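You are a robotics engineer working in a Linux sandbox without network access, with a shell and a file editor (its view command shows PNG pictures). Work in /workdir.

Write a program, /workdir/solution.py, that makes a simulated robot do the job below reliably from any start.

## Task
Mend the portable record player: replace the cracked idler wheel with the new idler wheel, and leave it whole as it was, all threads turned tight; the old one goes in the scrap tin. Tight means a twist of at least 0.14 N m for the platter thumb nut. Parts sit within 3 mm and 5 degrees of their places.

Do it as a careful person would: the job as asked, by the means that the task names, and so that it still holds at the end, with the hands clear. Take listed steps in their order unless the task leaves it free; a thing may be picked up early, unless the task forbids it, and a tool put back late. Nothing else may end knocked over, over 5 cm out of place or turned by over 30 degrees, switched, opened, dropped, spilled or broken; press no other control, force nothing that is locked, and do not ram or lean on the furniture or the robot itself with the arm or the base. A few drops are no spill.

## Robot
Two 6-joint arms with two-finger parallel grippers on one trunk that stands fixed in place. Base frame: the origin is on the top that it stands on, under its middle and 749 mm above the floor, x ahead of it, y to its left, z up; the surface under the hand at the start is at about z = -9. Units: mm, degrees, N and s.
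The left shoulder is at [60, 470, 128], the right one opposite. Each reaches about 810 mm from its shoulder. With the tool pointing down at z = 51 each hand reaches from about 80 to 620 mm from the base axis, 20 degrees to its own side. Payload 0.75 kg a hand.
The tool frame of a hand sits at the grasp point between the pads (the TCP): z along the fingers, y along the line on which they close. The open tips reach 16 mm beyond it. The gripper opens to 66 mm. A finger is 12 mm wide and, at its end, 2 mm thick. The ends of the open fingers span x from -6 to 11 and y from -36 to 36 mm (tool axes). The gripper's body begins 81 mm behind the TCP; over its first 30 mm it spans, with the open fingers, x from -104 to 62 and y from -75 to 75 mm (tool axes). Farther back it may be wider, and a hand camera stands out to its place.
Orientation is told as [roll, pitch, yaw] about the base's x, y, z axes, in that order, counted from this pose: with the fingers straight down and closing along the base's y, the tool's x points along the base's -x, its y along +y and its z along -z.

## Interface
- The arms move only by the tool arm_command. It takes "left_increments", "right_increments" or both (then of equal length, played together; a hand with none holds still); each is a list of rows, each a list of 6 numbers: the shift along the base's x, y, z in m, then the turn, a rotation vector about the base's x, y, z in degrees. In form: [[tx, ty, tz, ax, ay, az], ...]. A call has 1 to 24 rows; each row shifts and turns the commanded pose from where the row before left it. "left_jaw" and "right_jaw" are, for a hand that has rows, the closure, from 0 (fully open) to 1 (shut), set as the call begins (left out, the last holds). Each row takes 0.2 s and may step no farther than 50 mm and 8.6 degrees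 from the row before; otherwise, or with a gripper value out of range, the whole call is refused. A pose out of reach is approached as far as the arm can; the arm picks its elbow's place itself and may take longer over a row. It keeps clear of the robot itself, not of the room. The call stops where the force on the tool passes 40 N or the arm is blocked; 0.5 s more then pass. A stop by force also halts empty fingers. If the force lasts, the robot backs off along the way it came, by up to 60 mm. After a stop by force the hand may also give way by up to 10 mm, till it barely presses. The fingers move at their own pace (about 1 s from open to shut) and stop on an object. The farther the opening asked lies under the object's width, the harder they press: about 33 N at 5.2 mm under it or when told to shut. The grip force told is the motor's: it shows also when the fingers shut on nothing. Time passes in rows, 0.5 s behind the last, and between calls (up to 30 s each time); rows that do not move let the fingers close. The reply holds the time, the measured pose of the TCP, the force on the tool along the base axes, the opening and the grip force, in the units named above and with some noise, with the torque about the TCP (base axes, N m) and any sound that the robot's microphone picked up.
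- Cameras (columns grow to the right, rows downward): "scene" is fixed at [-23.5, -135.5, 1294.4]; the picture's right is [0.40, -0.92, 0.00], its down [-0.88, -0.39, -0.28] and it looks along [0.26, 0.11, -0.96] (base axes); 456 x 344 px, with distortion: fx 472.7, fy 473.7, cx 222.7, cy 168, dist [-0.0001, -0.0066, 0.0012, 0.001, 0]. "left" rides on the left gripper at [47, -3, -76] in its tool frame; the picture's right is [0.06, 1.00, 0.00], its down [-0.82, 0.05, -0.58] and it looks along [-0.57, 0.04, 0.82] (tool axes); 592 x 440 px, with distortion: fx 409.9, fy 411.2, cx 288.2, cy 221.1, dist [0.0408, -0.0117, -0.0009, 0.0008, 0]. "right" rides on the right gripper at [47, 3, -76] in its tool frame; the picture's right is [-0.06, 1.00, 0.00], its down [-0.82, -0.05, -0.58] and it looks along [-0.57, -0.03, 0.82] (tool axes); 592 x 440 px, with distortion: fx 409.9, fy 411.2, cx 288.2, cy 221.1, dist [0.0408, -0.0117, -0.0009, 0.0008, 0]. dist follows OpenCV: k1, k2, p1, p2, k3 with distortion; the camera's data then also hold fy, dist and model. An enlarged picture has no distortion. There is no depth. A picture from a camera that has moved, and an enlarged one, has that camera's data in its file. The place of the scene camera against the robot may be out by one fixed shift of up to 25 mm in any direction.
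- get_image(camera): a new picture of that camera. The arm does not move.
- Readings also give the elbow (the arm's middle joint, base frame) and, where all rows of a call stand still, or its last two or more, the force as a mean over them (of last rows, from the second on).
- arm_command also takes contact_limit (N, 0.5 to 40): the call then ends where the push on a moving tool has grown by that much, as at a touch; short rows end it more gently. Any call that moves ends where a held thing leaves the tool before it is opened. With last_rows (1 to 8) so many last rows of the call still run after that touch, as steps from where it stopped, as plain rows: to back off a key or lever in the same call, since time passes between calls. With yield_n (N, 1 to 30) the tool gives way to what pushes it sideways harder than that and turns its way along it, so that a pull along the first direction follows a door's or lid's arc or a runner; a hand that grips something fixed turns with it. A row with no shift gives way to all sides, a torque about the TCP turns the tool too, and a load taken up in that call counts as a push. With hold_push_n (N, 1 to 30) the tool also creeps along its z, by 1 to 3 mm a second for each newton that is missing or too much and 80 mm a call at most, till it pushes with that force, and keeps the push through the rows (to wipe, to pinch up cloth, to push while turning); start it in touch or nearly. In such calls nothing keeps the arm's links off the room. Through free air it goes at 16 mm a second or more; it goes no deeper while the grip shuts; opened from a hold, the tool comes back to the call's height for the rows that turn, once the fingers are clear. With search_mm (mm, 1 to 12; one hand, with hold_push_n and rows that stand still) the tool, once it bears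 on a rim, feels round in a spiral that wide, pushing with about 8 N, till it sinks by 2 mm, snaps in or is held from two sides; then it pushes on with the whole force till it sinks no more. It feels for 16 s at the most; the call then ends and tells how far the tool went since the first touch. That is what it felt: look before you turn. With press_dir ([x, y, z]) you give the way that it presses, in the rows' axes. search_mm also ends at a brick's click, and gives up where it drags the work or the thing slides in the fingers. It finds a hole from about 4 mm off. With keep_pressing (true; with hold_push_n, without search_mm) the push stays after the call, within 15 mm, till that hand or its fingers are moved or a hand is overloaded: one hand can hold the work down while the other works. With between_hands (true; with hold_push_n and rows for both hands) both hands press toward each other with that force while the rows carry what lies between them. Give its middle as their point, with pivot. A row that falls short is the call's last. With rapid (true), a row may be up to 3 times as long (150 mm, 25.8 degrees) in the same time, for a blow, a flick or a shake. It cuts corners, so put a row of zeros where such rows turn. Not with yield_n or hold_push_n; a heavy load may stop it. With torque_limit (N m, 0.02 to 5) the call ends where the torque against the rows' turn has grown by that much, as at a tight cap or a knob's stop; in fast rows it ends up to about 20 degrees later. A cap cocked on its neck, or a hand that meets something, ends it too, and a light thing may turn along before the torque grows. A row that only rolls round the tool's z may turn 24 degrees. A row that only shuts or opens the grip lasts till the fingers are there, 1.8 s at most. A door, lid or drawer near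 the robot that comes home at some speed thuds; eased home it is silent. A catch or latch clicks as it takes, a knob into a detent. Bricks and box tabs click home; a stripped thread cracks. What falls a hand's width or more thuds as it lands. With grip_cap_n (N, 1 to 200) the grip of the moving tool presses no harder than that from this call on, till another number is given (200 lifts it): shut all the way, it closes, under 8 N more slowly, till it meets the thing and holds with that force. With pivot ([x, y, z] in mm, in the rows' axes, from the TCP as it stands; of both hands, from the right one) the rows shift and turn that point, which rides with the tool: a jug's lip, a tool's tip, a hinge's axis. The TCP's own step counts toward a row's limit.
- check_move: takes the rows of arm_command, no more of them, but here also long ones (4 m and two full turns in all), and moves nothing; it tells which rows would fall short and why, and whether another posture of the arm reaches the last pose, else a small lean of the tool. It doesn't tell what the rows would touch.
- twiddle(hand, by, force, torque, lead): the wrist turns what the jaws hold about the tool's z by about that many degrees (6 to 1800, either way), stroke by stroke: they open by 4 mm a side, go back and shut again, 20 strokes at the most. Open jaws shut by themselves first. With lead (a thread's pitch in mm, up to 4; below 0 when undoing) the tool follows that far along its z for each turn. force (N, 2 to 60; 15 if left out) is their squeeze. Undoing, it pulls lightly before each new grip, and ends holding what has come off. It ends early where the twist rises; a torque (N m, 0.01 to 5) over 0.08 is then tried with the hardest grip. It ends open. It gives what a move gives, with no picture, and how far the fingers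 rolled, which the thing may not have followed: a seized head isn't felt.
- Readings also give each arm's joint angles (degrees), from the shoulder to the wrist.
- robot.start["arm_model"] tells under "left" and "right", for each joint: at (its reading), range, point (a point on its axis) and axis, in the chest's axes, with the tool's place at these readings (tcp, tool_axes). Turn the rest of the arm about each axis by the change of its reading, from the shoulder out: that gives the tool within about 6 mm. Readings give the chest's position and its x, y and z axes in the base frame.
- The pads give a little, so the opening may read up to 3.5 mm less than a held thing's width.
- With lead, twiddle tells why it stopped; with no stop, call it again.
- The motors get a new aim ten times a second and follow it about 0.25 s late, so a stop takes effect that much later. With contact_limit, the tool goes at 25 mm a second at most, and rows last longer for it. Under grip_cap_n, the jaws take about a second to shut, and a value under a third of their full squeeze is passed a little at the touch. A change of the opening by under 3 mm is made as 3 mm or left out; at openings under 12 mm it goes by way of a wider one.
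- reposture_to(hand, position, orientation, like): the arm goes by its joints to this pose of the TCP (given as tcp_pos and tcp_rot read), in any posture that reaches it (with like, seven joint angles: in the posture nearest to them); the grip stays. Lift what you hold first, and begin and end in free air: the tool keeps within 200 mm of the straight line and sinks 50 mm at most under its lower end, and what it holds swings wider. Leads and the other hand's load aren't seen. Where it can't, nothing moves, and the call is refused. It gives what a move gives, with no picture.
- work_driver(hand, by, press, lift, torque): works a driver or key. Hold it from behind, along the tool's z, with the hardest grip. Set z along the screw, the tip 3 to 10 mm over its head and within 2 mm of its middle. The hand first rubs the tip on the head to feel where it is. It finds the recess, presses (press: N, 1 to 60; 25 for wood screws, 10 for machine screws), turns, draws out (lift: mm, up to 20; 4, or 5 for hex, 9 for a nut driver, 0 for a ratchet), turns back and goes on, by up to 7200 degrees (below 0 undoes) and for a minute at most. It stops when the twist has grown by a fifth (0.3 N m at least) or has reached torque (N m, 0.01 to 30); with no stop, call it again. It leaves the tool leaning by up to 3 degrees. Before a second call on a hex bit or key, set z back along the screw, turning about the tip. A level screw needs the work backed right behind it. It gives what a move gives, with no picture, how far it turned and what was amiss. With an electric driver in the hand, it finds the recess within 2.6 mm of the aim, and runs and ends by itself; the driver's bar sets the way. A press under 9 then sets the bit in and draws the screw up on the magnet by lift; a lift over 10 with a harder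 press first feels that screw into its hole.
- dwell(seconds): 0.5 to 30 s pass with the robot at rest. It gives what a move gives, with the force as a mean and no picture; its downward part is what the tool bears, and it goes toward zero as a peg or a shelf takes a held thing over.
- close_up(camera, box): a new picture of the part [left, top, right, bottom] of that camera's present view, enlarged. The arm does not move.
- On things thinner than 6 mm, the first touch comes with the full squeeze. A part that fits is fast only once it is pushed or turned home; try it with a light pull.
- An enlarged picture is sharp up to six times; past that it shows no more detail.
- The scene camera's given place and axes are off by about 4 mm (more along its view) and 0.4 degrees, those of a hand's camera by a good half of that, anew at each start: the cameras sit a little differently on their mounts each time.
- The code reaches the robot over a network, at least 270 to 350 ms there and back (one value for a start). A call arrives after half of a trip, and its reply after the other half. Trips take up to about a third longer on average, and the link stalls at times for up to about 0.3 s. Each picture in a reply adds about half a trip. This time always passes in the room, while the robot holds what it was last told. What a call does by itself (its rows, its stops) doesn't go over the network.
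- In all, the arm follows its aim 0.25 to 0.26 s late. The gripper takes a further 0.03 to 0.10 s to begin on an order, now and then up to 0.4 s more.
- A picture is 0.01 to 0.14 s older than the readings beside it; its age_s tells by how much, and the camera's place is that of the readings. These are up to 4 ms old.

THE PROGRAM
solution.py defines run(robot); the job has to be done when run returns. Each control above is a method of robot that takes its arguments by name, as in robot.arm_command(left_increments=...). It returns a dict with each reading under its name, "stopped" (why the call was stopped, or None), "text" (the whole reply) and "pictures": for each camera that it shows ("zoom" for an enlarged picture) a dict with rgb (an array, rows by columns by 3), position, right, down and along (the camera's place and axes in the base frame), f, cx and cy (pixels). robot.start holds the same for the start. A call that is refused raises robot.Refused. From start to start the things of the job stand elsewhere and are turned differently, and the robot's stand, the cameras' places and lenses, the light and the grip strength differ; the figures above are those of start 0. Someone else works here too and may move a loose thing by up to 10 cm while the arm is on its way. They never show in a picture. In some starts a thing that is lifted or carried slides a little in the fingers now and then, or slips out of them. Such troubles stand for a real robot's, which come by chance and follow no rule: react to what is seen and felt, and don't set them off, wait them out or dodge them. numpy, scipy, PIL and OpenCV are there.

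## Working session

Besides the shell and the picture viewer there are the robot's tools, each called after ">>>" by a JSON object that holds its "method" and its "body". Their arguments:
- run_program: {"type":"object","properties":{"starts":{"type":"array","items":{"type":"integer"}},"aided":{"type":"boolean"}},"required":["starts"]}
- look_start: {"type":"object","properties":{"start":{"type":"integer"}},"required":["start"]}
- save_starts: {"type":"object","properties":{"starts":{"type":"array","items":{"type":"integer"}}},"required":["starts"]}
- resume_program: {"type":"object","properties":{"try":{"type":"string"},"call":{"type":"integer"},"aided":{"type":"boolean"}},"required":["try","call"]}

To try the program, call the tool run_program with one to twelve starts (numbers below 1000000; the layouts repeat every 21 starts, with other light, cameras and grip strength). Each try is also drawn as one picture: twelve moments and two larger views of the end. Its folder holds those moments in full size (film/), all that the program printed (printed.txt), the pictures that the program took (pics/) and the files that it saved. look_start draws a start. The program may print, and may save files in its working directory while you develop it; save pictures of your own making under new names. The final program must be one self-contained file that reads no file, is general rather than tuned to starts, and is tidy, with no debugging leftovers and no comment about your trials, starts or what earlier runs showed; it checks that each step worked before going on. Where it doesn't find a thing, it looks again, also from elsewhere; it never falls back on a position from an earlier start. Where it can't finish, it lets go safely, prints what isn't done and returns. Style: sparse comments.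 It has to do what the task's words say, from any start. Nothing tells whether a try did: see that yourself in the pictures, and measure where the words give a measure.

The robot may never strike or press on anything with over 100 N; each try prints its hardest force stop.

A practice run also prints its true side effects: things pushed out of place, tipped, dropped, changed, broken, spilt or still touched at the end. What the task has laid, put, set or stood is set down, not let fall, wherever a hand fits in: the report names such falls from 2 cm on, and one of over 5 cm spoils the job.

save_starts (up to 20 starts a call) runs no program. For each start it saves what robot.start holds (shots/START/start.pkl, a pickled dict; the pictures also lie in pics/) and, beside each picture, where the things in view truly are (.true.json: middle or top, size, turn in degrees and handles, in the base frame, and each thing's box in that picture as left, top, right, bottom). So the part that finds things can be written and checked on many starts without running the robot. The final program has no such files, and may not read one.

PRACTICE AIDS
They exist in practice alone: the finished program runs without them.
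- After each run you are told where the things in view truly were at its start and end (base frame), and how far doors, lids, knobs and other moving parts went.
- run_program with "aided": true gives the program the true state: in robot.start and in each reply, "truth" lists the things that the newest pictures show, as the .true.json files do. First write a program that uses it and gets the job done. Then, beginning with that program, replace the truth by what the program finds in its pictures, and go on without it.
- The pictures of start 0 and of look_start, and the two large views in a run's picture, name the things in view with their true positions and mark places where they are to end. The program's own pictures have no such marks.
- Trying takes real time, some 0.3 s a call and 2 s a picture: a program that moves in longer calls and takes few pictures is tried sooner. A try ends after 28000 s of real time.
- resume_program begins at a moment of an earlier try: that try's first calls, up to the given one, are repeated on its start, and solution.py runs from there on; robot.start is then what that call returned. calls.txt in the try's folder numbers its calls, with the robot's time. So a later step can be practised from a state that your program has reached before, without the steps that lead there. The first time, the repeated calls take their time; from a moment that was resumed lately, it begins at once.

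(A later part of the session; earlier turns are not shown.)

>>> {"method": "run_program", "body": {"starts": [13], "aided": true}}

```text
start 13: the program ran to its end; ended at 6 s after 9 calls; force stops 0; side effects: none; picture: runs/003_start13/film.png
truly, at the start (base frame, mm): portable record player middle [359.0, 21.0, 58.0], turned -75.0 degrees; new idler wheel middle [297.0, -245.0, 16.0], turned -94.0 degrees; turntable platter middle [358.0, 57.0, 87.0], turned -75.0 degrees; platter thumb nut middle [358.0, 57.0, 110.0], turned -75.0 degrees; phono scrap top [430.0, -291.0, 8.0], turned -93.0 degrees; record player project board middle [369.0, -8.0, 6.0], turned -93.0 degrees; scrap tin middle [430.0, -291.0, 15.0], turned -93.0 degrees; record player leaflet middle [651.0, 24.0, 128.0], turned -92.0 degrees
truly, at the end (base frame, mm): portable record player middle [359.0, 21.0, 58.0], turned -75.0 degrees; new idler wheel middle [297.0, -245.0, 16.0], turned -94.0 degrees; turntable platter middle [358.0, 57.0, 87.0], turned -75.0 degrees; platter thumb nut middle [358.0, 57.0, 110.0], turned -75.0 degrees; phono scrap top [430.0, -291.0, 8.0], turned -93.0 degrees; record player project board middle [369.0, -8.0, 6.0], turned -93.0 degrees; scrap tin middle [430.0, -291.0, 15.0], turned -93.0 degrees; record player leaflet middle [651.0, 24.0, 128.0], turned -92.0 degrees
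0.2527,  0.7818, -0.5701]), 'f': 2187.0, 'cx': -257.9, 'cy': -333.1, 'age_s': 0.048} (347, 456, 3)
dict_keys(['stopped', 'text', '4.64 times; it has an f, cx and cy of its own', 'truth', 'pictures'])
[{'name': 'portable record player', 'centre': [359.0, 21.0, 58.0], 'size': [280.0, 230.0, 108.0], 'yaw': -75.0, 'tilt': 0, 'foot_top_z': [4.0, 112.0]}, {'name': 'new idler wheel', 'centre': [297.0, -245.0, 16.0], 'size': [40.0, 40.0, 8.0], 'yaw': -94.0, 'tilt': 0, 'foot_top_z': [12.0, 20.0]}, {'name': 'turntable platter', 'centre': [358.0, 57.0, 87.0], 'size': [160.0, 160.0, 30.0], 'yaw': -75.0, 'tilt': 0, 'foot_top_z': [72.0, 102.0]}, {'name': 'platter thumb nut', 'centre': [358.0, 57.0, 110.0], 'size': [26.0, 26.0, 14.0], 'yaw': -75.0, 'tilt': 0, 'foot_top_z': [103.0, 117.0]}, {'name': 'phono scrap', 'top': [430.0, -291.0, 8.0], 'size': [104.0, 79.0], 'yaw': -93.0}, {'name': 'record player project board', 'centre': [369.0, -8.0, 6.0], 'size': [920.0, 320.0, 22.0], 'yaw': -93.0, 'tilt': 0, 'foot_top_z': [-5.0, 17.0]}, {'name': 'scrap tin', 'centre': [430.0, -291.0, 15.0], 'size': [110.0, 85.0, 22.0], 'yaw': -93.0, 'tilt': 0, 'foot_top_z': [4.0, 26.0]}, {'name': 'record player leaflet', 'centre': [651.0, 24.0, 128.0], 'size': [420.0, 193.0, 265.0], 'yaw': -92.0, 'tilt': 0, 'foot_top_z': [-5.0, 261.0]}]
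t: 5.4
left_tcp_pos: [339.1, 101.3, 290.6]
left_tcp_rot: [0.2, 0.3, -0.1]
left_ft_force: [-13.3, 18.5, -15.7]
left_ft_torque: [-0.31, -0.17, -0.09]
left_opening: 65.9
left_grip_force: 0.0
left_joint angles: [52.8, 27.1, 0.0, 38.7, 0.1, 114.5, 52.7]
left_elbow: [175.0, 319.0, 368.1]
right_tcp_pos: [278.5, -218.7, 306.2]
right_tcp_rot: [-0.5, 0.3, 0.1]
right_ft_force: [4.8, 4.0, 5.4]
right_ft_torque: [-0.16, 0.23, 0.02]
right_opening: 65.9
right_grip_force: 0.1
right_joint angles: [49.0, -2.8, 0.0, 78.2, 0.0, 105.2, 48.8]
right_elbow: [89.0, -436.2, 430.9]
left joints allow a turn about the tool's z of: [220.0, -120.0]
chest position: [-0.2, 0.1, 128.1]
chest axes: [[1.0, 0.0, 0.0], [0.0, 1.0, 0.0], [0.0, 0.0, 1.0]]
dict_keys(['stopped', 'text', 't', 'left_tcp_pos', 'left_tcp_rot', 'left_ft_force', 'left_ft_torque', 'left_opening', 'left_grip_force', 'left_joint angles', 'left_elbow', 'right_tcp_pos', 'right_tcp_rot', 'right_ft_force', 'right_ft_torque', 'right_opening', 'right_grip_force', 'right_joint angles', 'right_elbow', "left joints allow a turn about the tool's z of", 'chest position', 'chest axes', 'truth', 'pictures']) dict_keys([])
['Refused', 'start']
```

```bash
cd /workdir; ls runs/003_start13 runs/003_start13/*/; cat runs/003_start13/calls.txt; python3 -c "
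import cv2,glob,numpy as np
fs=sorted(glob.glob('runs/003_start13/pics/*zoom*.png'))
print(fs)
ims=[cv2.resize(cv2.imread(f),(480,400)) for f in fs]
cv2.imwrite('pics/m.png',np.vstack([np.hstack(ims[:4]),np.hstack(ims[4:8])]))
"
```

```text
runs/003_start13:
calls.txt
film
film.png
pics
printed.txt
solution.py

runs/003_start13/film/:
00_0s.png
01_0s.png
02_0s.png
03_5s.png
04_5s.png
05_5s.png
06_5s.png
07_5s.png
08_5s.png
09_6s.png
10_6s.png
11_6s.png

runs/003_start13/pics/:
000_left.json
000_left.png
000_right.json
000_right.png
000_scene.json
000_scene.png
001_zoom.json
001_zoom.png
002_zoom.json
002_zoom.png
003_zoom.json
003_zoom.png
004_zoom.json
004_zoom.png
005_zoom.json
005_zoom.png
006_zoom.json
006_zoom.png
007_zoom.json
007_zoom.png
008_zoom.json
008_zoom.png
1 0.2 s close_up
2 0.8 s close_up
3 1.4 s close_up
4 1.9 s close_up
5 2.4 s close_up
6 2.9 s close_up
7 3.4 s close_up
8 3.9 s close_up
9 5.4 s arm_command
['runs/003_start13/pics/001_zoom.png', 'runs/003_start13/pics/002_zoom.png', 'runs/003_start13/pics/003_zoom.png', 'runs/003_start13/pics/004_zoom.png', 'runs/003_start13/pics/005_zoom.png', 'runs/003_start13/pics/006_zoom.png', 'runs/003_start13/pics/007_zoom.png', 'runs/003_start13/pics/008_zoom.png']
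```

View /workdir/pics/m.png

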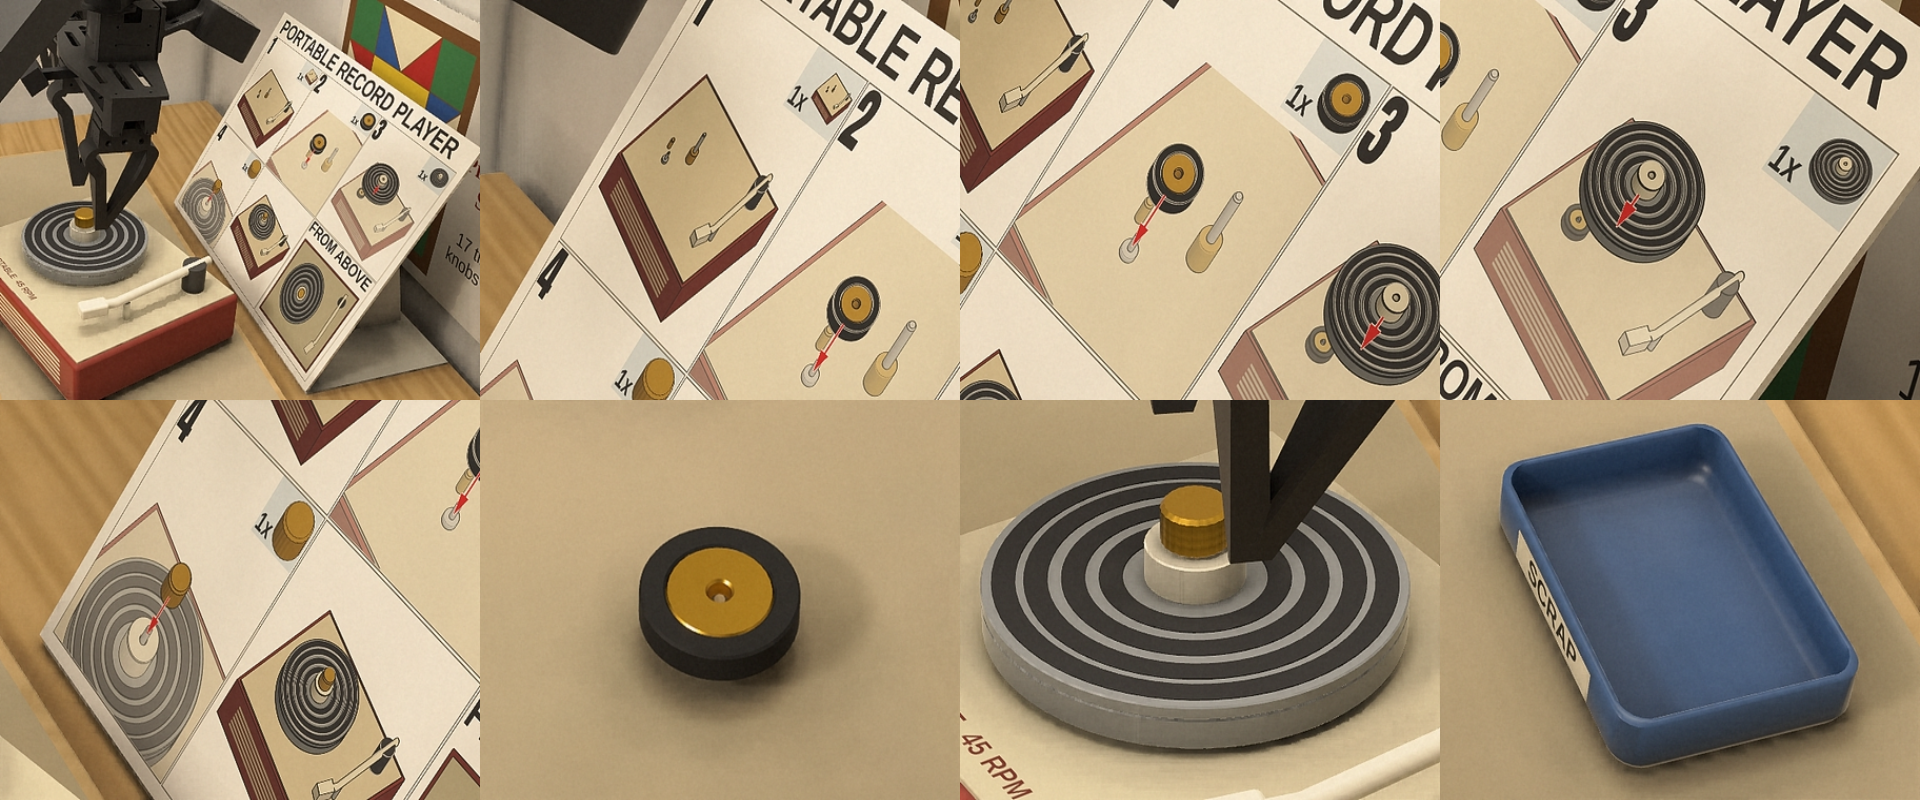

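```bash
cd /workdir; cat > solution.py <<'E'
import numpy as np, os, sys
def run(robot):
    print(os.getcwd(), sys.version)
    def show(tag,r):
        print(tag.ljust(22),r['t'],r['left_tcp_pos'],r['left_tcp_rot'],r['left_ft_force'],r['left_ft_torque'],r['left_joint angles'],r['stopped'])
    show('start',robot.start)
    def mv(d,n=1,still=0,**k):
        d=np.array(d,float); d[:3]/=1000
        r=robot.arm_command(left_increments=[list(d/n)]*n+[[0]*6]*still,**k); show(str((d*[1000,1000,1000,1,1,1]).round(1).tolist()),r); return r
    for i in range(3): mv([0]*6)
    show('dwell',robot.dwell(seconds=2))
    mv([0,0,-60,0,0,0],4)
    show('dwell',robot.dwell(seconds=2))
    for i in range(2): mv([0]*6)
    for ax in range(3):
        for s in (1,1,1,1,1,1,-1,-1,-1,-1,-1,-1):
            d=[0]*6; d[ax]=s; mv(d)
    mv([0,100,0,0,0,0],5)
    show('dwell',robot.dwell(seconds=2))
    mv([0,-100,0,0,0,0],5)
    show('dwell',robot.dwell(seconds=2))
    r=robot.check_move(left_increments=[[0,-0.1,0,0,0,0],[0,-0.05,0,0,0,0],[0,-0.05,0,0,0,0]]); print(r)
E
```

```text
(no output)
```

>>> {"method": "run_program", "body": {"starts": [0], "aided": true}}

```text
start 0: the program ran to its end; ended at 59 s after 49 calls; force stops 0; side effects: none; picture: runs/004_start0/film.png
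truly, at the start (base frame, mm): portable record player middle [334.0, 89.0, 54.0], turned -100.0 degrees; new idler wheel middle [281.0, -180.0, 12.0], turned -95.0 degrees; turntable platter middle [348.0, 122.0, 83.0], turned -100.0 degrees; platter thumb nut middle [348.0, 122.0, 106.0], turned -100.0 degrees; phono scrap top [369.0, -198.0, 4.0], turned -89.0 degrees; record player project board middle [356.0, 56.0, 2.0], turned -94.0 degrees; scrap tin middle [369.0, -198.0, 11.0], turned -89.0 degrees; record player leaflet middle [625.0, 39.0, 124.0], turned -94.0 degrees
truly, at the end (base frame, mm): portable record player middle [334.0, 89.0, 54.0], turned -100.0 degrees; new idler wheel middle [281.0, -180.0, 12.0], turned -95.0 degrees; turntable platter middle [348.0, 122.0, 83.0], turned -100.0 degrees; platter thumb nut middle [348.0, 122.0, 106.0], turned -100.0 degrees; phono scrap top [369.0, -198.0, 4.0], turned -89.0 degrees; record player project board middle [356.0, 56.0, 2.0], turned -94.0 degrees; scrap tin middle [369.0, -198.0, 11.0], turned -89.0 degrees; record player leaflet middle [625.0, 39.0, 124.0], turned -94.0 degrees
.6] [0.25, 0.13, -0.02] [51.8, 17.0, 0.0, 71.7, -0.1, 92.4, 51.7] None
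[0.0, 0.0, -1.0, 0.0, 0.0, 0.0] 47.9 [333.1, 123.5, 204.9] [0.8, 0.5, -0.1] [3.7, -5.2, 4.1] [0.24, 0.15, -0.02] [51.8, 17.0, 0.0, 71.7, -0.1, 92.3, 51.7] None
[0.0, 0.0, -1.0, 0.0, 0.0, 0.0] 48.9 [332.9, 124.0, 202.8] [0.9, 0.5, -0.1] [6.1, -7.7, 5.0] [0.24, 0.09, -0.02] [51.8, 17.0, 0.0, 72.1, -0.1, 92.0, 51.7] None
[0.0, 100.0, 0.0, 0.0, 0.0, 0.0] 50.8 [332.4, 221.2, 200.5] [1.2, 1.1, 0.0] [8.8, -9.0, 3.0] [0.2, 0.12, 0.01] [42.5, 3.1, 0.0, 91.6, -0.1, 87.0, 42.4] None
dwell                  53.6 [332.4, 222.0, 200.3] [1.2, 1.1, 0.0] [8.4, -8.9, 2.1] [0.26, 0.13, 0.04] [42.4, 3.0, 0.0, 91.7, -0.1, 87.0, 42.3] None
[0.0, -100.0, 0.0, 0.0, 0.0, 0.0] 55.4 [330.6, 125.8, 207.6] [0.3, 0.1, -0.1] [-8.2, 10.4, -6.0] [-0.14, -0.16, -0.03] [51.9, 15.8, 0.0, 72.8, -0.1, 91.7, 51.7] None
dwell                  58.2 [330.8, 125.3, 207.7] [0.4, 0.1, -0.1] [-7.8, 10.9, -5.9] [-0.2, -0.18, -0.04] [51.9, 16.0, 0.0, 72.7, -0.1, 91.8, 51.7] None
{'stopped': None, 'text': 'left hand would fall short: row 2, 3 (row 2: the arm is stretched; short by 34.0 mm and 0.0 degrees; no clear posture reaches the last pose from here)', 'left hand would fall short': 'row 2, 3 (row 2: the arm is stretched; short by 34.0 mm and 0.0 degrees; no clear posture reaches the last pose from here)', 'truth': [{'name': 'portable record player', 'centre': [334.0, 89.0, 54.0], 'size': [280.0, 230.0, 108.0], 'yaw': -100.0, 'tilt': 0, 'foot_top_z': [0.0, 108.0]}, {'name': 'new idler wheel', 'centre': [281.0, -180.0, 12.0], 'size': [40.0, 40.0, 8.0], 'yaw': -95.0, 'tilt': 0, 'foot_top_z': [8.0, 16.0]}, {'name': 'turntable platter', 'centre': [348.0, 122.0, 83.0], 'size': [160.0, 160.0, 30.0], 'yaw': -100.0, 'tilt': 0, 'foot_top_z': [68.0, 98.0]}, {'name': 'platter thumb nut', 'centre': [348.0, 122.0, 106.0], 'size':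 [26.0, 26.0, 14.0], 'yaw': -100.0, 'tilt': 0, 'foot_top_z': [99.0, 113.0]}, {'name': 'phono scrap', 'top': [369.0, -198.0, 4.0], 'size': [104.0, 79.0], 'yaw': -89.0}, {'name': 'record player project board', 'centre': [356.0, 56.0, 2.0], 'size': [920.0, 320.0, 22.0], 'yaw': -94.0, 'tilt': 0, 'foot_top_z': [-9.0, 13.0]}, {'name': 'scrap tin', 'centre': [369.0, -198.0, 11.0], 'size': [110.0, 85.0, 22.0], 'yaw': -89.0, 'tilt': 0, 'foot_top_z': [0.0, 22.0]}, {'name': 'record player leaflet', 'centre': [625.0, 39.0, 124.0], 'size': [420.0, 193.0, 265.0], 'yaw': -94.0, 'tilt': 0, 'foot_top_z': [-9.0, 257.0]}], 'pictures': {}}
```

```bash
cd /workdir; cat $(ls -d runs/* | tail -1)/printed.txt | sed 's/\.0,/,/g; s/, /,/g'
```

```text
/workdir/runs/004_start0 3.13.15 (main,Aug  5 2026,12:25:43) [GCC 15.3.0]
start                  0.0 [332.7,122.2,263.8] [0.6,0.5,-0.1] [0.2,-0.5,0.3] [0.01,-0.01,-0.02] [51.9,18.8,0,57.6,0,104.4,51.8] None
[0,0,0,0,0,0.0] 0.9 [332.6,123,263.8] [0.8,0.5,0.0] [-7.3,9.5,-8.0] [-0.3,-0.1,-0.07] [51.9,18.8,0,57.6,-0.1,104.6,51.8] None
[0,0,0,0,0,0.0] 1.9 [332.6,123,263.8] [0.8,0.5,0.0] [-7.8,10,-8.0] [-0.3,-0.09,-0.01] [51.9,18.8,0,57.6,-0.1,104.6,51.8] None
[0,0,0,0,0,0.0] 2.9 [332.6,123,263.8] [0.8,0.5,0.0] [-7.2,9.3,-8.6] [-0.27,-0.1,-0.04] [51.9,18.8,0,57.6,-0.1,104.6,51.8] None
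dwell                  5.7 [332.6,123,263.8] [0.8,0.5,0.0] [-7.6,9.6,-7.9] [-0.25,-0.1,-0.03] [51.9,18.8,0,57.6,-0.1,104.6,51.8] None
[0,0,-60,0,0,0.0] 7.3 [333,122.2,195.5] [1.7,1.2,-0.1] [10.6,-13.9,4.8] [0.18,0.12,-0.03] [51.9,18,0,71.9,-0.1,92.1,51.8] None
dwell                  10.2 [333.1,122.1,195.4] [1.7,1.1,-0.1] [10.5,-12.5,4.9] [0.24,0.11,-0.02] [51.9,18,0,72,-0.1,92,51.8] None
[0,0,0,0,0,0.0] 11.2 [333.1,122.1,195.4] [1.7,1.1,-0.1] [9.3,-12.4,5.0] [0.28,0.12,-0.01] [51.9,18,0,72,-0.1,92,51.8] None
[0,0,0,0,0,0.0] 12.2 [333.1,122.1,195.4] [1.7,1.1,-0.1] [9.8,-13.2,4.1] [0.22,0.11,-0.02] [51.9,18,0,72,-0.1,92,51.8] None
[1,0,0,0,0,0.0] 13.2 [333.1,122,195.3] [1.7,1.1,-0.1] [7.5,-9.4,2.6] [0.24,0.18,0.0] [51.9,18,0,72,-0.1,92,51.8] None
[1,0,0,0,0,0.0] 14.2 [333.2,122.1,195.3] [1.7,1.1,-0.1] [5.5,-7.3,0.9] [0.19,0.1,0.02] [51.9,18,0,72,-0.1,92,51.8] None
[1,0,0,0,0,0.0] 15.2 [334,122.8,195.3] [1.7,1.1,0.0] [2.9,-6.7,0.4] [0.17,0.12,0.0] [51.8,18,0,72,-0.1,92,51.7] None
[1,0,0,0,0,0.0] 16.3 [334.7,123.4,195.3] [1.6,1.1,0.0] [-0.2,-0.6,-3.7] [0.02,0,0.05] [51.7,18,0,72,-0.1,92,51.6] None
[1,0,0,0,0,0.0] 17.3 [335.7,123.1,196.2] [1.5,1,0.0] [-3.8,4.6,-5.4] [-0.16,-0.15,0.04] [51.6,18,0,71.8,-0.1,92,51.5] None
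[1,0,0,0,0,0.0] 18.3 [336.6,123.3,196.7] [1.4,0.9,0.0] [-3.4,4,-6.9] [-0.16,-0.16,0.03] [51.5,18,0,71.7,-0.1,92,51.4] None
[-1,0,0,0,0,0.0] 19.3 [336.7,123.3,196.7] [1.4,0.9,0.0] [-3.4,3,-5.5] [-0.18,-0.19,-0.02] [51.5,18,0,71.7,-0.1,92,51.4] None
[-1,0,0,0,0,0.0] 20.3 [336.7,123.2,196.8] [1.4,0.9,0.0] [-1.2,1.7,-4.6] [-0.15,-0.2,0.02] [51.5,18,0,71.7,-0.1,92,51.4] None
[-1,0,0,0,0,0.0] 21.4 [336.7,123.2,196.8] [1.4,0.9,0.0] [0.1,0.9,-4.4] [-0.14,-0.16,-0.03] [51.5,18,0,71.7,-0.1,92,51.4] None
[-1,0,0,0,0,0.0] 22.4 [336.2,122.8,196.8] [1.4,0.9,-0.1] [6.3,-6.2,0.9] [0.04,-0.01,-0.01] [51.5,18,0,71.7,-0.1,92,51.4] None
[-1,0,0,0,0,0.0] 23.4 [334.7,122.6,196.2] [1.5,1,-0.1] [10.1,-13.3,4.4] [0.15,0.1,-0.08] [51.7,18,0,71.8,-0.1,92,51.6] None
[-1,0,0,0,0,0.0] 24.4 [334.1,122.7,195.5] [1.6,1.1,-0.1] [10.8,-13.3,3.7] [0.17,0.09,-0.07] [51.8,18,0,72,-0.1,92,51.6] None
[0,1,0,0,0,0.0] 25.4 [333.6,123.1,195.0] [1.7,1.2,-0.1] [10.8,-12.2,3.6] [0.23,0.14,0.01] [51.8,17.9,0,72.2,-0.1,92,51.7] None
[0,1,0,0,0,0.0] 26.5 [332.9,123.9,195.4] [1.7,1.2,-0.1] [10.4,-13.3,4.0] [0.26,0.12,0.04] [51.8,17.7,0,72.4,-0.1,91.9,51.7] None
[0,1,0,0,0,0.0] 27.5 [332.4,124.3,195.3] [1.6,1.1,-0.1] [9.1,-13.1,5.5] [0.21,0.12,-0.01] [51.8,17.5,0,72.8,-0.1,91.8,51.7] None
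[0,1,0,0,0,0.0] 28.5 [332.4,124.4,195.3] [1.6,1.1,-0.1] [10,-13.6,5.0] [0.25,0.17,0.01] [51.8,17.5,0,72.8,-0.1,91.7,51.7] None
[0,1,0,0,0,0.0] 29.5 [332.7,125.5,195.2] [1.6,1.1,0.0] [9.6,-13,4.4] [0.2,0.12,0.02] [51.7,17.3,0,73.1,-0.1,91.6,51.7] None
[0,1,0,0,0,0.0] 30.5 [332.2,127.2,196.0] [1.6,1.1,0.0] [10.9,-13.5,4.3] [0.22,0.14,0.0] [51.6,17,0,73.4,-0.1,91.6,51.5] None
[0,-1,0,0,0,0.0] 31.6 [332.2,127.3,195.9] [1.6,1.1,0.0] [5.5,-8,1.1] [0.16,0.1,0.02] [51.6,17,0,73.4,-0.1,91.6,51.5] None
[0,-1,0,0,0,0.0] 32.6 [332.2,127.3,195.9] [1.6,1.1,0.0] [1.1,-1.8,-2.0] [0.04,-0.02,-0.01] [51.6,17,0,73.4,-0.1,91.6,51.5] None
[0,-1,0,0,0,0.0] 33.6 [332.1,127.2,195.9] [1.6,1.1,0.0] [-0.9,2.3,-6.1] [-0.03,-0.03,-0.03] [51.6,17,0,73.4,-0.1,91.6,51.5] None
[0,-1,0,0,0,0.0] 34.6 [332.1,127.2,195.9] [1.6,1.1,0.0] [-0.6,2.7,-5.8] [-0.02,-0.04,-0.03] [51.6,17,0,73.4,-0.1,91.6,51.5] None
[0,-1,0,0,0,0.0] 35.6 [332.5,125.9,197.7] [1.3,0.9,-0.1] [-3,4.4,-6.4] [-0.18,-0.19,-0.04] [51.7,17,0,73,-0.1,91.6,51.5] None
[0,-1,0,0,0,0.0] 36.6 [332.8,124.9,199.6] [1.1,0.7,-0.1] [-4.3,6.1,-5.9] [-0.24,-0.16,-0.04] [51.7,17,0,72.7,-0.1,91.7,51.6] None
[0,0,1,0,0,0.0] 37.7 [332.6,124.7,200.7] [1.1,0.7,-0.1] [-3.9,6.6,-6.3] [-0.22,-0.21,-0.01] [51.8,17,0,72.5,-0.1,91.9,51.6] None
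[0,0,1,0,0,0.0] 38.7 [332.4,124.9,201.4] [1.1,0.7,-0.1] [-4.1,6.6,-7.4] [-0.23,-0.21,0.0] [51.8,17,0,72.4,-0.1,92,51.6] None
[0,0,1,0,0,0.0] 39.7 [332.2,124.9,201.9] [1.2,0.8,-0.1] [-4.4,6.9,-5.8] [-0.23,-0.18,-0.03] [51.8,17,0,72.3,-0.1,92.1,51.7] None
[0,0,1,0,0,0.0] 40.7 [331.9,124.7,202.2] [1.2,0.8,-0.1] [-4.2,6.4,-7.5] [-0.23,-0.21,-0.03] [51.8,17,0,72.2,-0.1,92.2,51.7] None
[0,0,1,0,0,0.0] 41.8 [332.3,124.5,204.3] [1.1,0.7,-0.1] [-5,6.5,-6.3] [-0.22,-0.18,-0.05] [51.8,17,0,71.8,-0.1,92.5,51.7] None
[0,0,1,0,0,0.0] 42.8 [332.4,124.4,206.4] [1,0.6,-0.1] [-5.6,6.8,-7.0] [-0.18,-0.17,-0.01] [51.8,16.9,0,71.4,-0.1,92.8,51.7] None
[0,0,-1,0,0,0.0] 43.8 [332.4,124.3,206.4] [1,0.6,-0.1] [1.8,-1.9,0.4] [0.1,0.03,0.0] [51.8,17,0,71.4,-0.1,92.8,51.7] None
[0,0,-1,0,0,0.0] 44.8 [332.6,124.1,206.4] [0.9,0.6,-0.1] [4.6,-4.4,3.9] [0.23,0.12,-0.01] [51.8,17,0,71.4,-0.1,92.7,51.7] None
[0,0,-1,0,0,0.0] 45.9 [333.1,123.4,206.6] [0.8,0.5,-0.1] [5.2,-6.5,4.2] [0.23,0.16,-0.01] [51.8,17,0,71.4,-0.1,92.6,51.7] None
[0,0,-1,0,0,0.0] 46.9 [333,123.6,205.0] [0.8,0.5,-0.1] [7,-7.3,4.6] [0.25,0.13,-0.02] [51.8,17,0,71.7,-0.1,92.4,51.7] None
[0,0,-1,0,0,0.0] 47.9 [333.1,123.5,204.9] [0.8,0.5,-0.1] [3.7,-5.2,4.1] [0.24,0.15,-0.02] [51.8,17,0,71.7,-0.1,92.3,51.7] None
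[0,0,-1,0,0,0.0] 48.9 [332.9,124,202.8] [0.9,0.5,-0.1] [6.1,-7.7,5.0] [0.24,0.09,-0.02] [51.8,17,0,72.1,-0.1,92,51.7] None
[0,100,0,0,0,0.0] 50.8 [332.4,221.2,200.5] [1.2,1.1,0.0] [8.8,-9,3.0] [0.2,0.12,0.01] [42.5,3.1,0,91.6,-0.1,87,42.4] None
dwell                  53.6 [332.4,222,200.3] [1.2,1.1,0.0] [8.4,-8.9,2.1] [0.26,0.13,0.04] [42.4,3,0,91.7,-0.1,87,42.3] None
[0,-100,0,0,0,0.0] 55.4 [330.6,125.8,207.6] [0.3,0.1,-0.1] [-8.2,10.4,-6.0] [-0.14,-0.16,-0.03] [51.9,15.8,0,72.8,-0.1,91.7,51.7] None
dwell                  58.2 [330.8,125.3,207.7] [0.4,0.1,-0.1] [-7.8,10.9,-5.9] [-0.2,-0.18,-0.04] [51.9,16,0,72.7,-0.1,91.8,51.7] None
{'stopped': None,'text': 'left hand would fall short: row 2,3 (row 2: the arm is stretched; short by 34.0 mm and 0.0 degrees; no clear posture reaches the last pose from here)','left hand would fall short': 'row 2,3 (row 2: the arm is stretched; short by 34.0 mm and 0.0 degrees; no clear posture reaches the last pose from here)','truth': [{'name': 'portable record player','centre': [334,89,54.0],'size': [280,230,108.0],'yaw': -100,'tilt': 0,'foot_top_z': [0,108.0]},{'name': 'new idler wheel','centre': [281,-180,12.0],'size': [40,40,8.0],'yaw': -95,'tilt': 0,'foot_top_z': [8,16.0]},{'name': 'turntable platter','centre': [348,122,83.0],'size': [160,160,30.0],'yaw': -100,'tilt': 0,'foot_top_z': [68,98.0]},{'name': 'platter thumb nut','centre': [348,122,106.0],'size': [26,26,14.0],'yaw': -100,'tilt': 0,'foot_top_z': [99,113.0]},{'name': 'phono scrap','top': [369,-198,4.0],'size': [104,79.0],'yaw': -89.0},{'name': 'record player project board','centre': [356,56,2.0],'size': [920,320,22.0],'yaw': -94,'tilt': 0,'foot_top_z': [-9,13.0]},{'name': 'scrap tin','centre': [369,-198,11.0],'size': [110,85,22.0],'yaw': -89,'tilt': 0,'foot_top_z': [0,22.0]},{'name':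 'record player leaflet','centre': [625,39,124.0],'size': [420,193,265.0],'yaw': -94,'tilt': 0,'foot_top_z': [-9,257.0]}],'pictures': {}}
```

```bash
mkdir -p /workdir/dev; cd /workdir/dev; cat > base.py <<'E'
import numpy as np, cv2, pickle
from scipy.spatial.transform import Rotation as Rot
DOWN = np.diag([-1.0, 1.0, -1.0])
def rv(v): return Rot.from_rotvec(v).as_matrix()
def logr(R): return Rot.from_matrix(R).as_rotvec()
def pose(R=None, p=(0,0,0)):
    T=np.eye(4); T[:3,3]=p
    if R is not None: T[:3,:3]=R
    return T
def inv(T): return pose(T[:3,:3].T, -T[:3,:3].T@T[:3,3])
def xf(T,P): return np.asarray(P)@T[:3,:3].T+T[:3,3]
def unit(v): v=np.asarray(v,float); return v/np.linalg.norm(v,axis=-1,keepdims=True)
def read_pose(r,side): return pose(Rot.from_euler('xyz',r[side+'_tcp_rot'],degrees=True).as_matrix()@DOWN, r[side+'_tcp_pos'])
def aim(yaw,lean=0.0):
    return Rot.from_euler('yz',[-lean,yaw],degrees=True).as_matrix()@DOWN
class Chain:
    def __init__(s,start,side):
        m=start['arm_model'][side]
        C=pose(np.array(start['chest axes']).T,start['chest position'])
        use=[i for i,a in enumerate(m['axis']) if np.linalg.norm(a)>.5]
        s.use=use
        s.q0=np.radians(np.array(m['at'])[use]); s.lim=np.radians(np.array(m['range'])[use])
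        C=pose(None,[0,0,round(start['chest position'][2])])
        s.pt=xf(C,np.array(m['point'])[use]); s.ax=unit(np.array(m['axis'])[use])@C[:3,:3].T
        s.T0=C@pose(Rot.from_matrix(np.array(m['tool_axes']).T).as_matrix(),m['tcp'])
    def fk(s,q,jac=False):
        T=np.eye(4); A=[];P=[]
        for a,p,d in zip(s.ax,s.pt,q-s.q0):
            A.append(T[:3,:3]@a);P.append(xf(T,p))
            R=cv2.Rodrigues(a*d)[0]; T=T@pose(R,p-R@p)
        T=T@s.T0
        if not jac: return T
        A=np.array(A); J=np.hstack([np.cross(A,T[:3,3]-np.array(P)),A]).T
        return T,J
    def ik(s,G,q=None):
        q=s.q0.copy() if q is None else q.copy()
        for i in range(60):
            T,J=s.fk(q,True)
            e=np.r_[G[:3,3]-T[:3,3],logr(G[:3,:3]@T[:3,:3].T)*300]
            if np.abs(e).max()<1e-3: return q
            J[3:]*=300
            d=np.linalg.solve(J.T@J+4*np.eye(6),J.T@e)
            q+=d*min(1,.3/np.abs(d).max())
        return None
class Log:
    def __init__(s,robot): s.r=robot; s.start=robot.start; s.Refused=robot.Refused; s.f=open('log.pkl','wb'); s.put('start',{},robot.start)
    def put(s,*a): pickle.dump(a,s.f); s.f.flush()
    def __getattr__(s,n):
        def f(**k):
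            r=getattr(s.r,n)(**k); s.put(n,k,r); return r
        return f
def load(d):
    f=open(d+'/log.pkl','rb'); o=[]
    while 1:
        try: o.append(pickle.load(f))
        except EOFError: return o
class Arm0:
    def __init__(s,robot,side):
        s.robot=robot; s.side=side; s.last=robot.start; s.cmd=read_pose(robot.start,side)
    @property
    def T(s): return read_pose(s.last,s.side)
    def show(s,tag=''):
        r=s.last;k=s.side
        print(tag,r['t'],'cmd',s.cmd[:3,3].round(1).tolist(),r[k+'_tcp_pos'],r[k+'_tcp_rot'],r[k+'_ft_force'],r[k+'_ft_torque'],r[k+'_opening'],r[k+'_grip_force'],r['stopped'])
    def go(s,p,R=None,step=25,still=1,jaw=None,**k):
        R=s.cmd[:3,:3] if R is None else R
        d=np.array(p,float)-s.cmd[:3,3]; w=np.degrees(logr(R@s.cmd[:3,:3].T))
        n=int(max(1,np.ceil(np.linalg.norm(d)/step),np.ceil(np.linalg.norm(w)/7)))
        rows=[list(np.r_[d/1000,w]/n)]*n+[[0]*6]*still
        if jaw is not None: k[s.side+'_jaw']=jaw
        while rows:
            s.last=s.robot.arm_command(**{s.side+'_increments':rows[:24]},**k); rows=rows[24:]
        s.cmd=pose(R,p); s.show()
        return s.last
E
cat > e1.py <<'E'
def run(robot):
    robot=Log(robot)
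    L=Arm0(robot,'left'); Rr=Arm0(robot,'right')
    tr={t['name']:t for t in robot.start['truth']}
    c=np.array(tr['platter thumb nut']['centre'])
    Rr.go([280,-300,250],aim(30))
    def pic(): robot.get_image(camera='left')
    yaw=np.degrees(np.arctan2(c[1]-470,c[0]-60))
    for yw,lean,dist in [(yaw,0,200),(yaw,-30,160),(yaw,0,120),(yaw,20,120),(yaw+45,0,120),(yaw-45,0,120),(yaw,0,120),(yaw,0,60)]:
        R=aim(yw,lean); v=R@unit([-47,0,76])
        L.go(c-v*dist,R); pic()
    robot.close_up(camera='left',box=[188,120,388,270])
    L.go(c+[0,0,45],aim(yaw)); pic()
    L.go(c+[0,0,45],aim(yaw),jaw=1,still=6); pic()
    robot.close_up(camera='left',box=[188,80,388,230])
    L.go(c+[0,0,45],aim(yaw),jaw=.4,still=6); pic()
    robot.get_image(camera='scene')
    Rr.go([290,-50,150],aim(65,50)); robot.get_image(camera='right')
    robot.close_up(camera='right',box=[148,100,444,320])
E
cat base.py e1.py > ../solution.py
```

```text
(no output)
```

>>> {"method": "run_program", "body": {"starts": [0], "aided": true}}

```text
start 0: the program ran to its end; ended at 39 s after 29 calls; force stops 0; side effects: none; picture: runs/005_start0/film.png
truly, at the start (base frame, mm): portable record player middle [334.0, 89.0, 54.0], turned -100.0 degrees; new idler wheel middle [281.0, -180.0, 12.0], turned -95.0 degrees; turntable platter middle [348.0, 122.0, 83.0], turned -100.0 degrees; platter thumb nut middle [348.0, 122.0, 106.0], turned -100.0 degrees; phono scrap top [369.0, -198.0, 4.0], turned -89.0 degrees; record player project board middle [356.0, 56.0, 2.0], turned -94.0 degrees; scrap tin middle [369.0, -198.0, 11.0], turned -89.0 degrees; record player leaflet middle [625.0, 39.0, 124.0], turned -94.0 degrees
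truly, at the end (base frame, mm): portable record player middle [334.0, 89.0, 54.0], turned -100.0 degrees; new idler wheel middle [281.0, -180.0, 12.0], turned -95.0 degrees; turntable platter middle [348.0, 122.0, 83.0], turned -100.0 degrees; platter thumb nut middle [348.0, 122.0, 106.0], turned -100.0 degrees; phono scrap top [369.0, -198.0, 4.0], turned -89.0 degrees; record player project board middle [356.0, 56.0, 2.0], turned -94.0 degrees; scrap tin middle [369.0, -198.0, 11.0], turned -89.0 degrees; record player leaflet middle [625.0, 39.0, 124.0], turned -94.0 degrees
 2.7 cmd [280.0, -300.0, 250.0] [280.5, -299.7, 251.7] [0.7, 0.9, 29.9] [9.1, 8.1, 6.6] [-0.18, 0.16, -0.05] 66.0 0.0 None
 5.3 cmd [280.9, 203.0, 276.1] [282.0, 200.5, 273.5] [-0.9, 0.9, -50.3] [8.5, -10.5, 6.7] [0.18, 0.16, -0.01] 66.0 0.0 None
 7.4 cmd [344.9, 125.7, 265.9] [324.2, 151.7, 270.9] [-1.0, 15.9, -50.3] [-15.7, 19.8, -23.3] [-2.84, -2.31, 0.01] 66.0 0.0 None
 9.9 cmd [307.8, 170.6, 208.1] [281.9, 200.9, 210.0] [-0.9, -10.4, -50.2] [6.4, -8.3, 3.2] [0.2, 0.16, 0.06] 66.0 0.0 None
 12.0 cmd [287.9, 194.6, 180.3] [261.1, 226.1, 186.2] [-0.7, -30.9, -50.4] [4.9, -8.6, 3.0] [0.25, 0.12, 0.01] 66.0 0.0 None
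 15.0 cmd [285.2, 127.9, 208.1] [257.4, 162.7, 215.9] [-0.3, -12.3, -5.7] [-4.1, 9.0, -5.9] [-0.25, -0.07, -0.1] 66.0 0.0 None
 19.1 cmd [353.9, 184.8, 208.1] [325.7, 218.5, 215.9] [-1.3, -12.0, -95.2] [-7.4, 5.1, -4.3] [0.04, -0.1, 0.01] 66.0 0.0 None
 22.0 cmd [307.8, 170.6, 208.1] [283.5, 202.4, 210.8] [-1.0, -10.6, -50.5] [7.8, -8.3, 4.4] [0.19, 0.28, -0.03] 66.0 0.0 None
 24.1 cmd [327.9, 146.3, 157.0] [301.8, 180.0, 169.6] [-0.9, -12.2, -50.5] [1.4, -0.7, 5.0] [0.17, 0.18, 0.0] 66.0 0.1 None
 26.5 cmd [348.0, 122.0, 151.0] [320.0, 158.1, 158.3] [-0.9, -11.5, -50.5] [-5.3, 8.4, -3.2] [-0.03, 0.08, 0.04] 66.0 0.1 None
 30.0 cmd [348.0, 122.0, 151.0] [320.0, 157.7, 158.1] [-1.1, -11.6, -50.3] [-6.8, 8.2, -4.2] [-0.02, -0.1, 0.0] 0.0 23.0 None
 33.8 cmd [348.0, 122.0, 151.0] [320.5, 157.6, 158.2] [-0.9, -11.7, -50.4] [-4.3, 6.3, -0.8] [0.19, 0.27, 0.01] 39.9 0.1 None
 37.9 cmd [290.0, -50.0, 150.0] [289.0, -54.2, 156.1] [1.3, -50.4, 64.8] [1.2, -0.6, 6.5] [-0.26, 0.19, 0.16] 66.0 0.1 None
```

```bash
cd /workdir; cat > dev/mont.py <<'E'
import sys,glob,cv2,numpy as np,os
def mont(fs,out='/workdir/pics/m.png',cols=4,w=480):
    ims=[]
    for f in fs:
        im=cv2.imread(f) if isinstance(f,str) else f
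        h=int(w*440/592)
        s=min(w/im.shape[1],h/im.shape[0]); im=cv2.resize(im,None,fx=s,fy=s,interpolation=cv2.INTER_AREA if s<1 else cv2.INTER_CUBIC)
        c=np.zeros((h,w,3),np.uint8); c[:im.shape[0],:im.shape[1]]=im[:h,:w]
        if isinstance(f,str): cv2.putText(c,os.path.basename(f)[:-4],(3,14),0,0.5,(0,255,255),1)
        ims.append(c)
    while len(ims)%cols: ims.append(ims[0]*0)
    cv2.imwrite(out,np.vstack([np.hstack(ims[i:i+cols]) for i in range(0,len(ims),cols)]))
if __name__=='__main__':
    d=sorted(glob.glob('/workdir/runs/*'))[-1] if sys.argv[1]=='-' else glob.glob('/workdir/runs/%03d_*'%int(sys.argv[1]))[0]
    fs=sorted(glob.glob(d+'/pics/*.png'))
    if len(sys.argv)>2:
        sel=eval('np.r_[%s]'%sys.argv[2]); fs=[f for f in fs if int(os.path.basename(f).split('_')[0]) in sel]
    cols=int(sys.argv[3]) if len(sys.argv)>3 else 4
    w=int(sys.argv[4]) if len(sys.argv)>4 else 440
    mont(fs,cols=min(cols,len(fs)),w=w)
E
python3 dev/mont.py - 1:40
```

```text
(no output)
```

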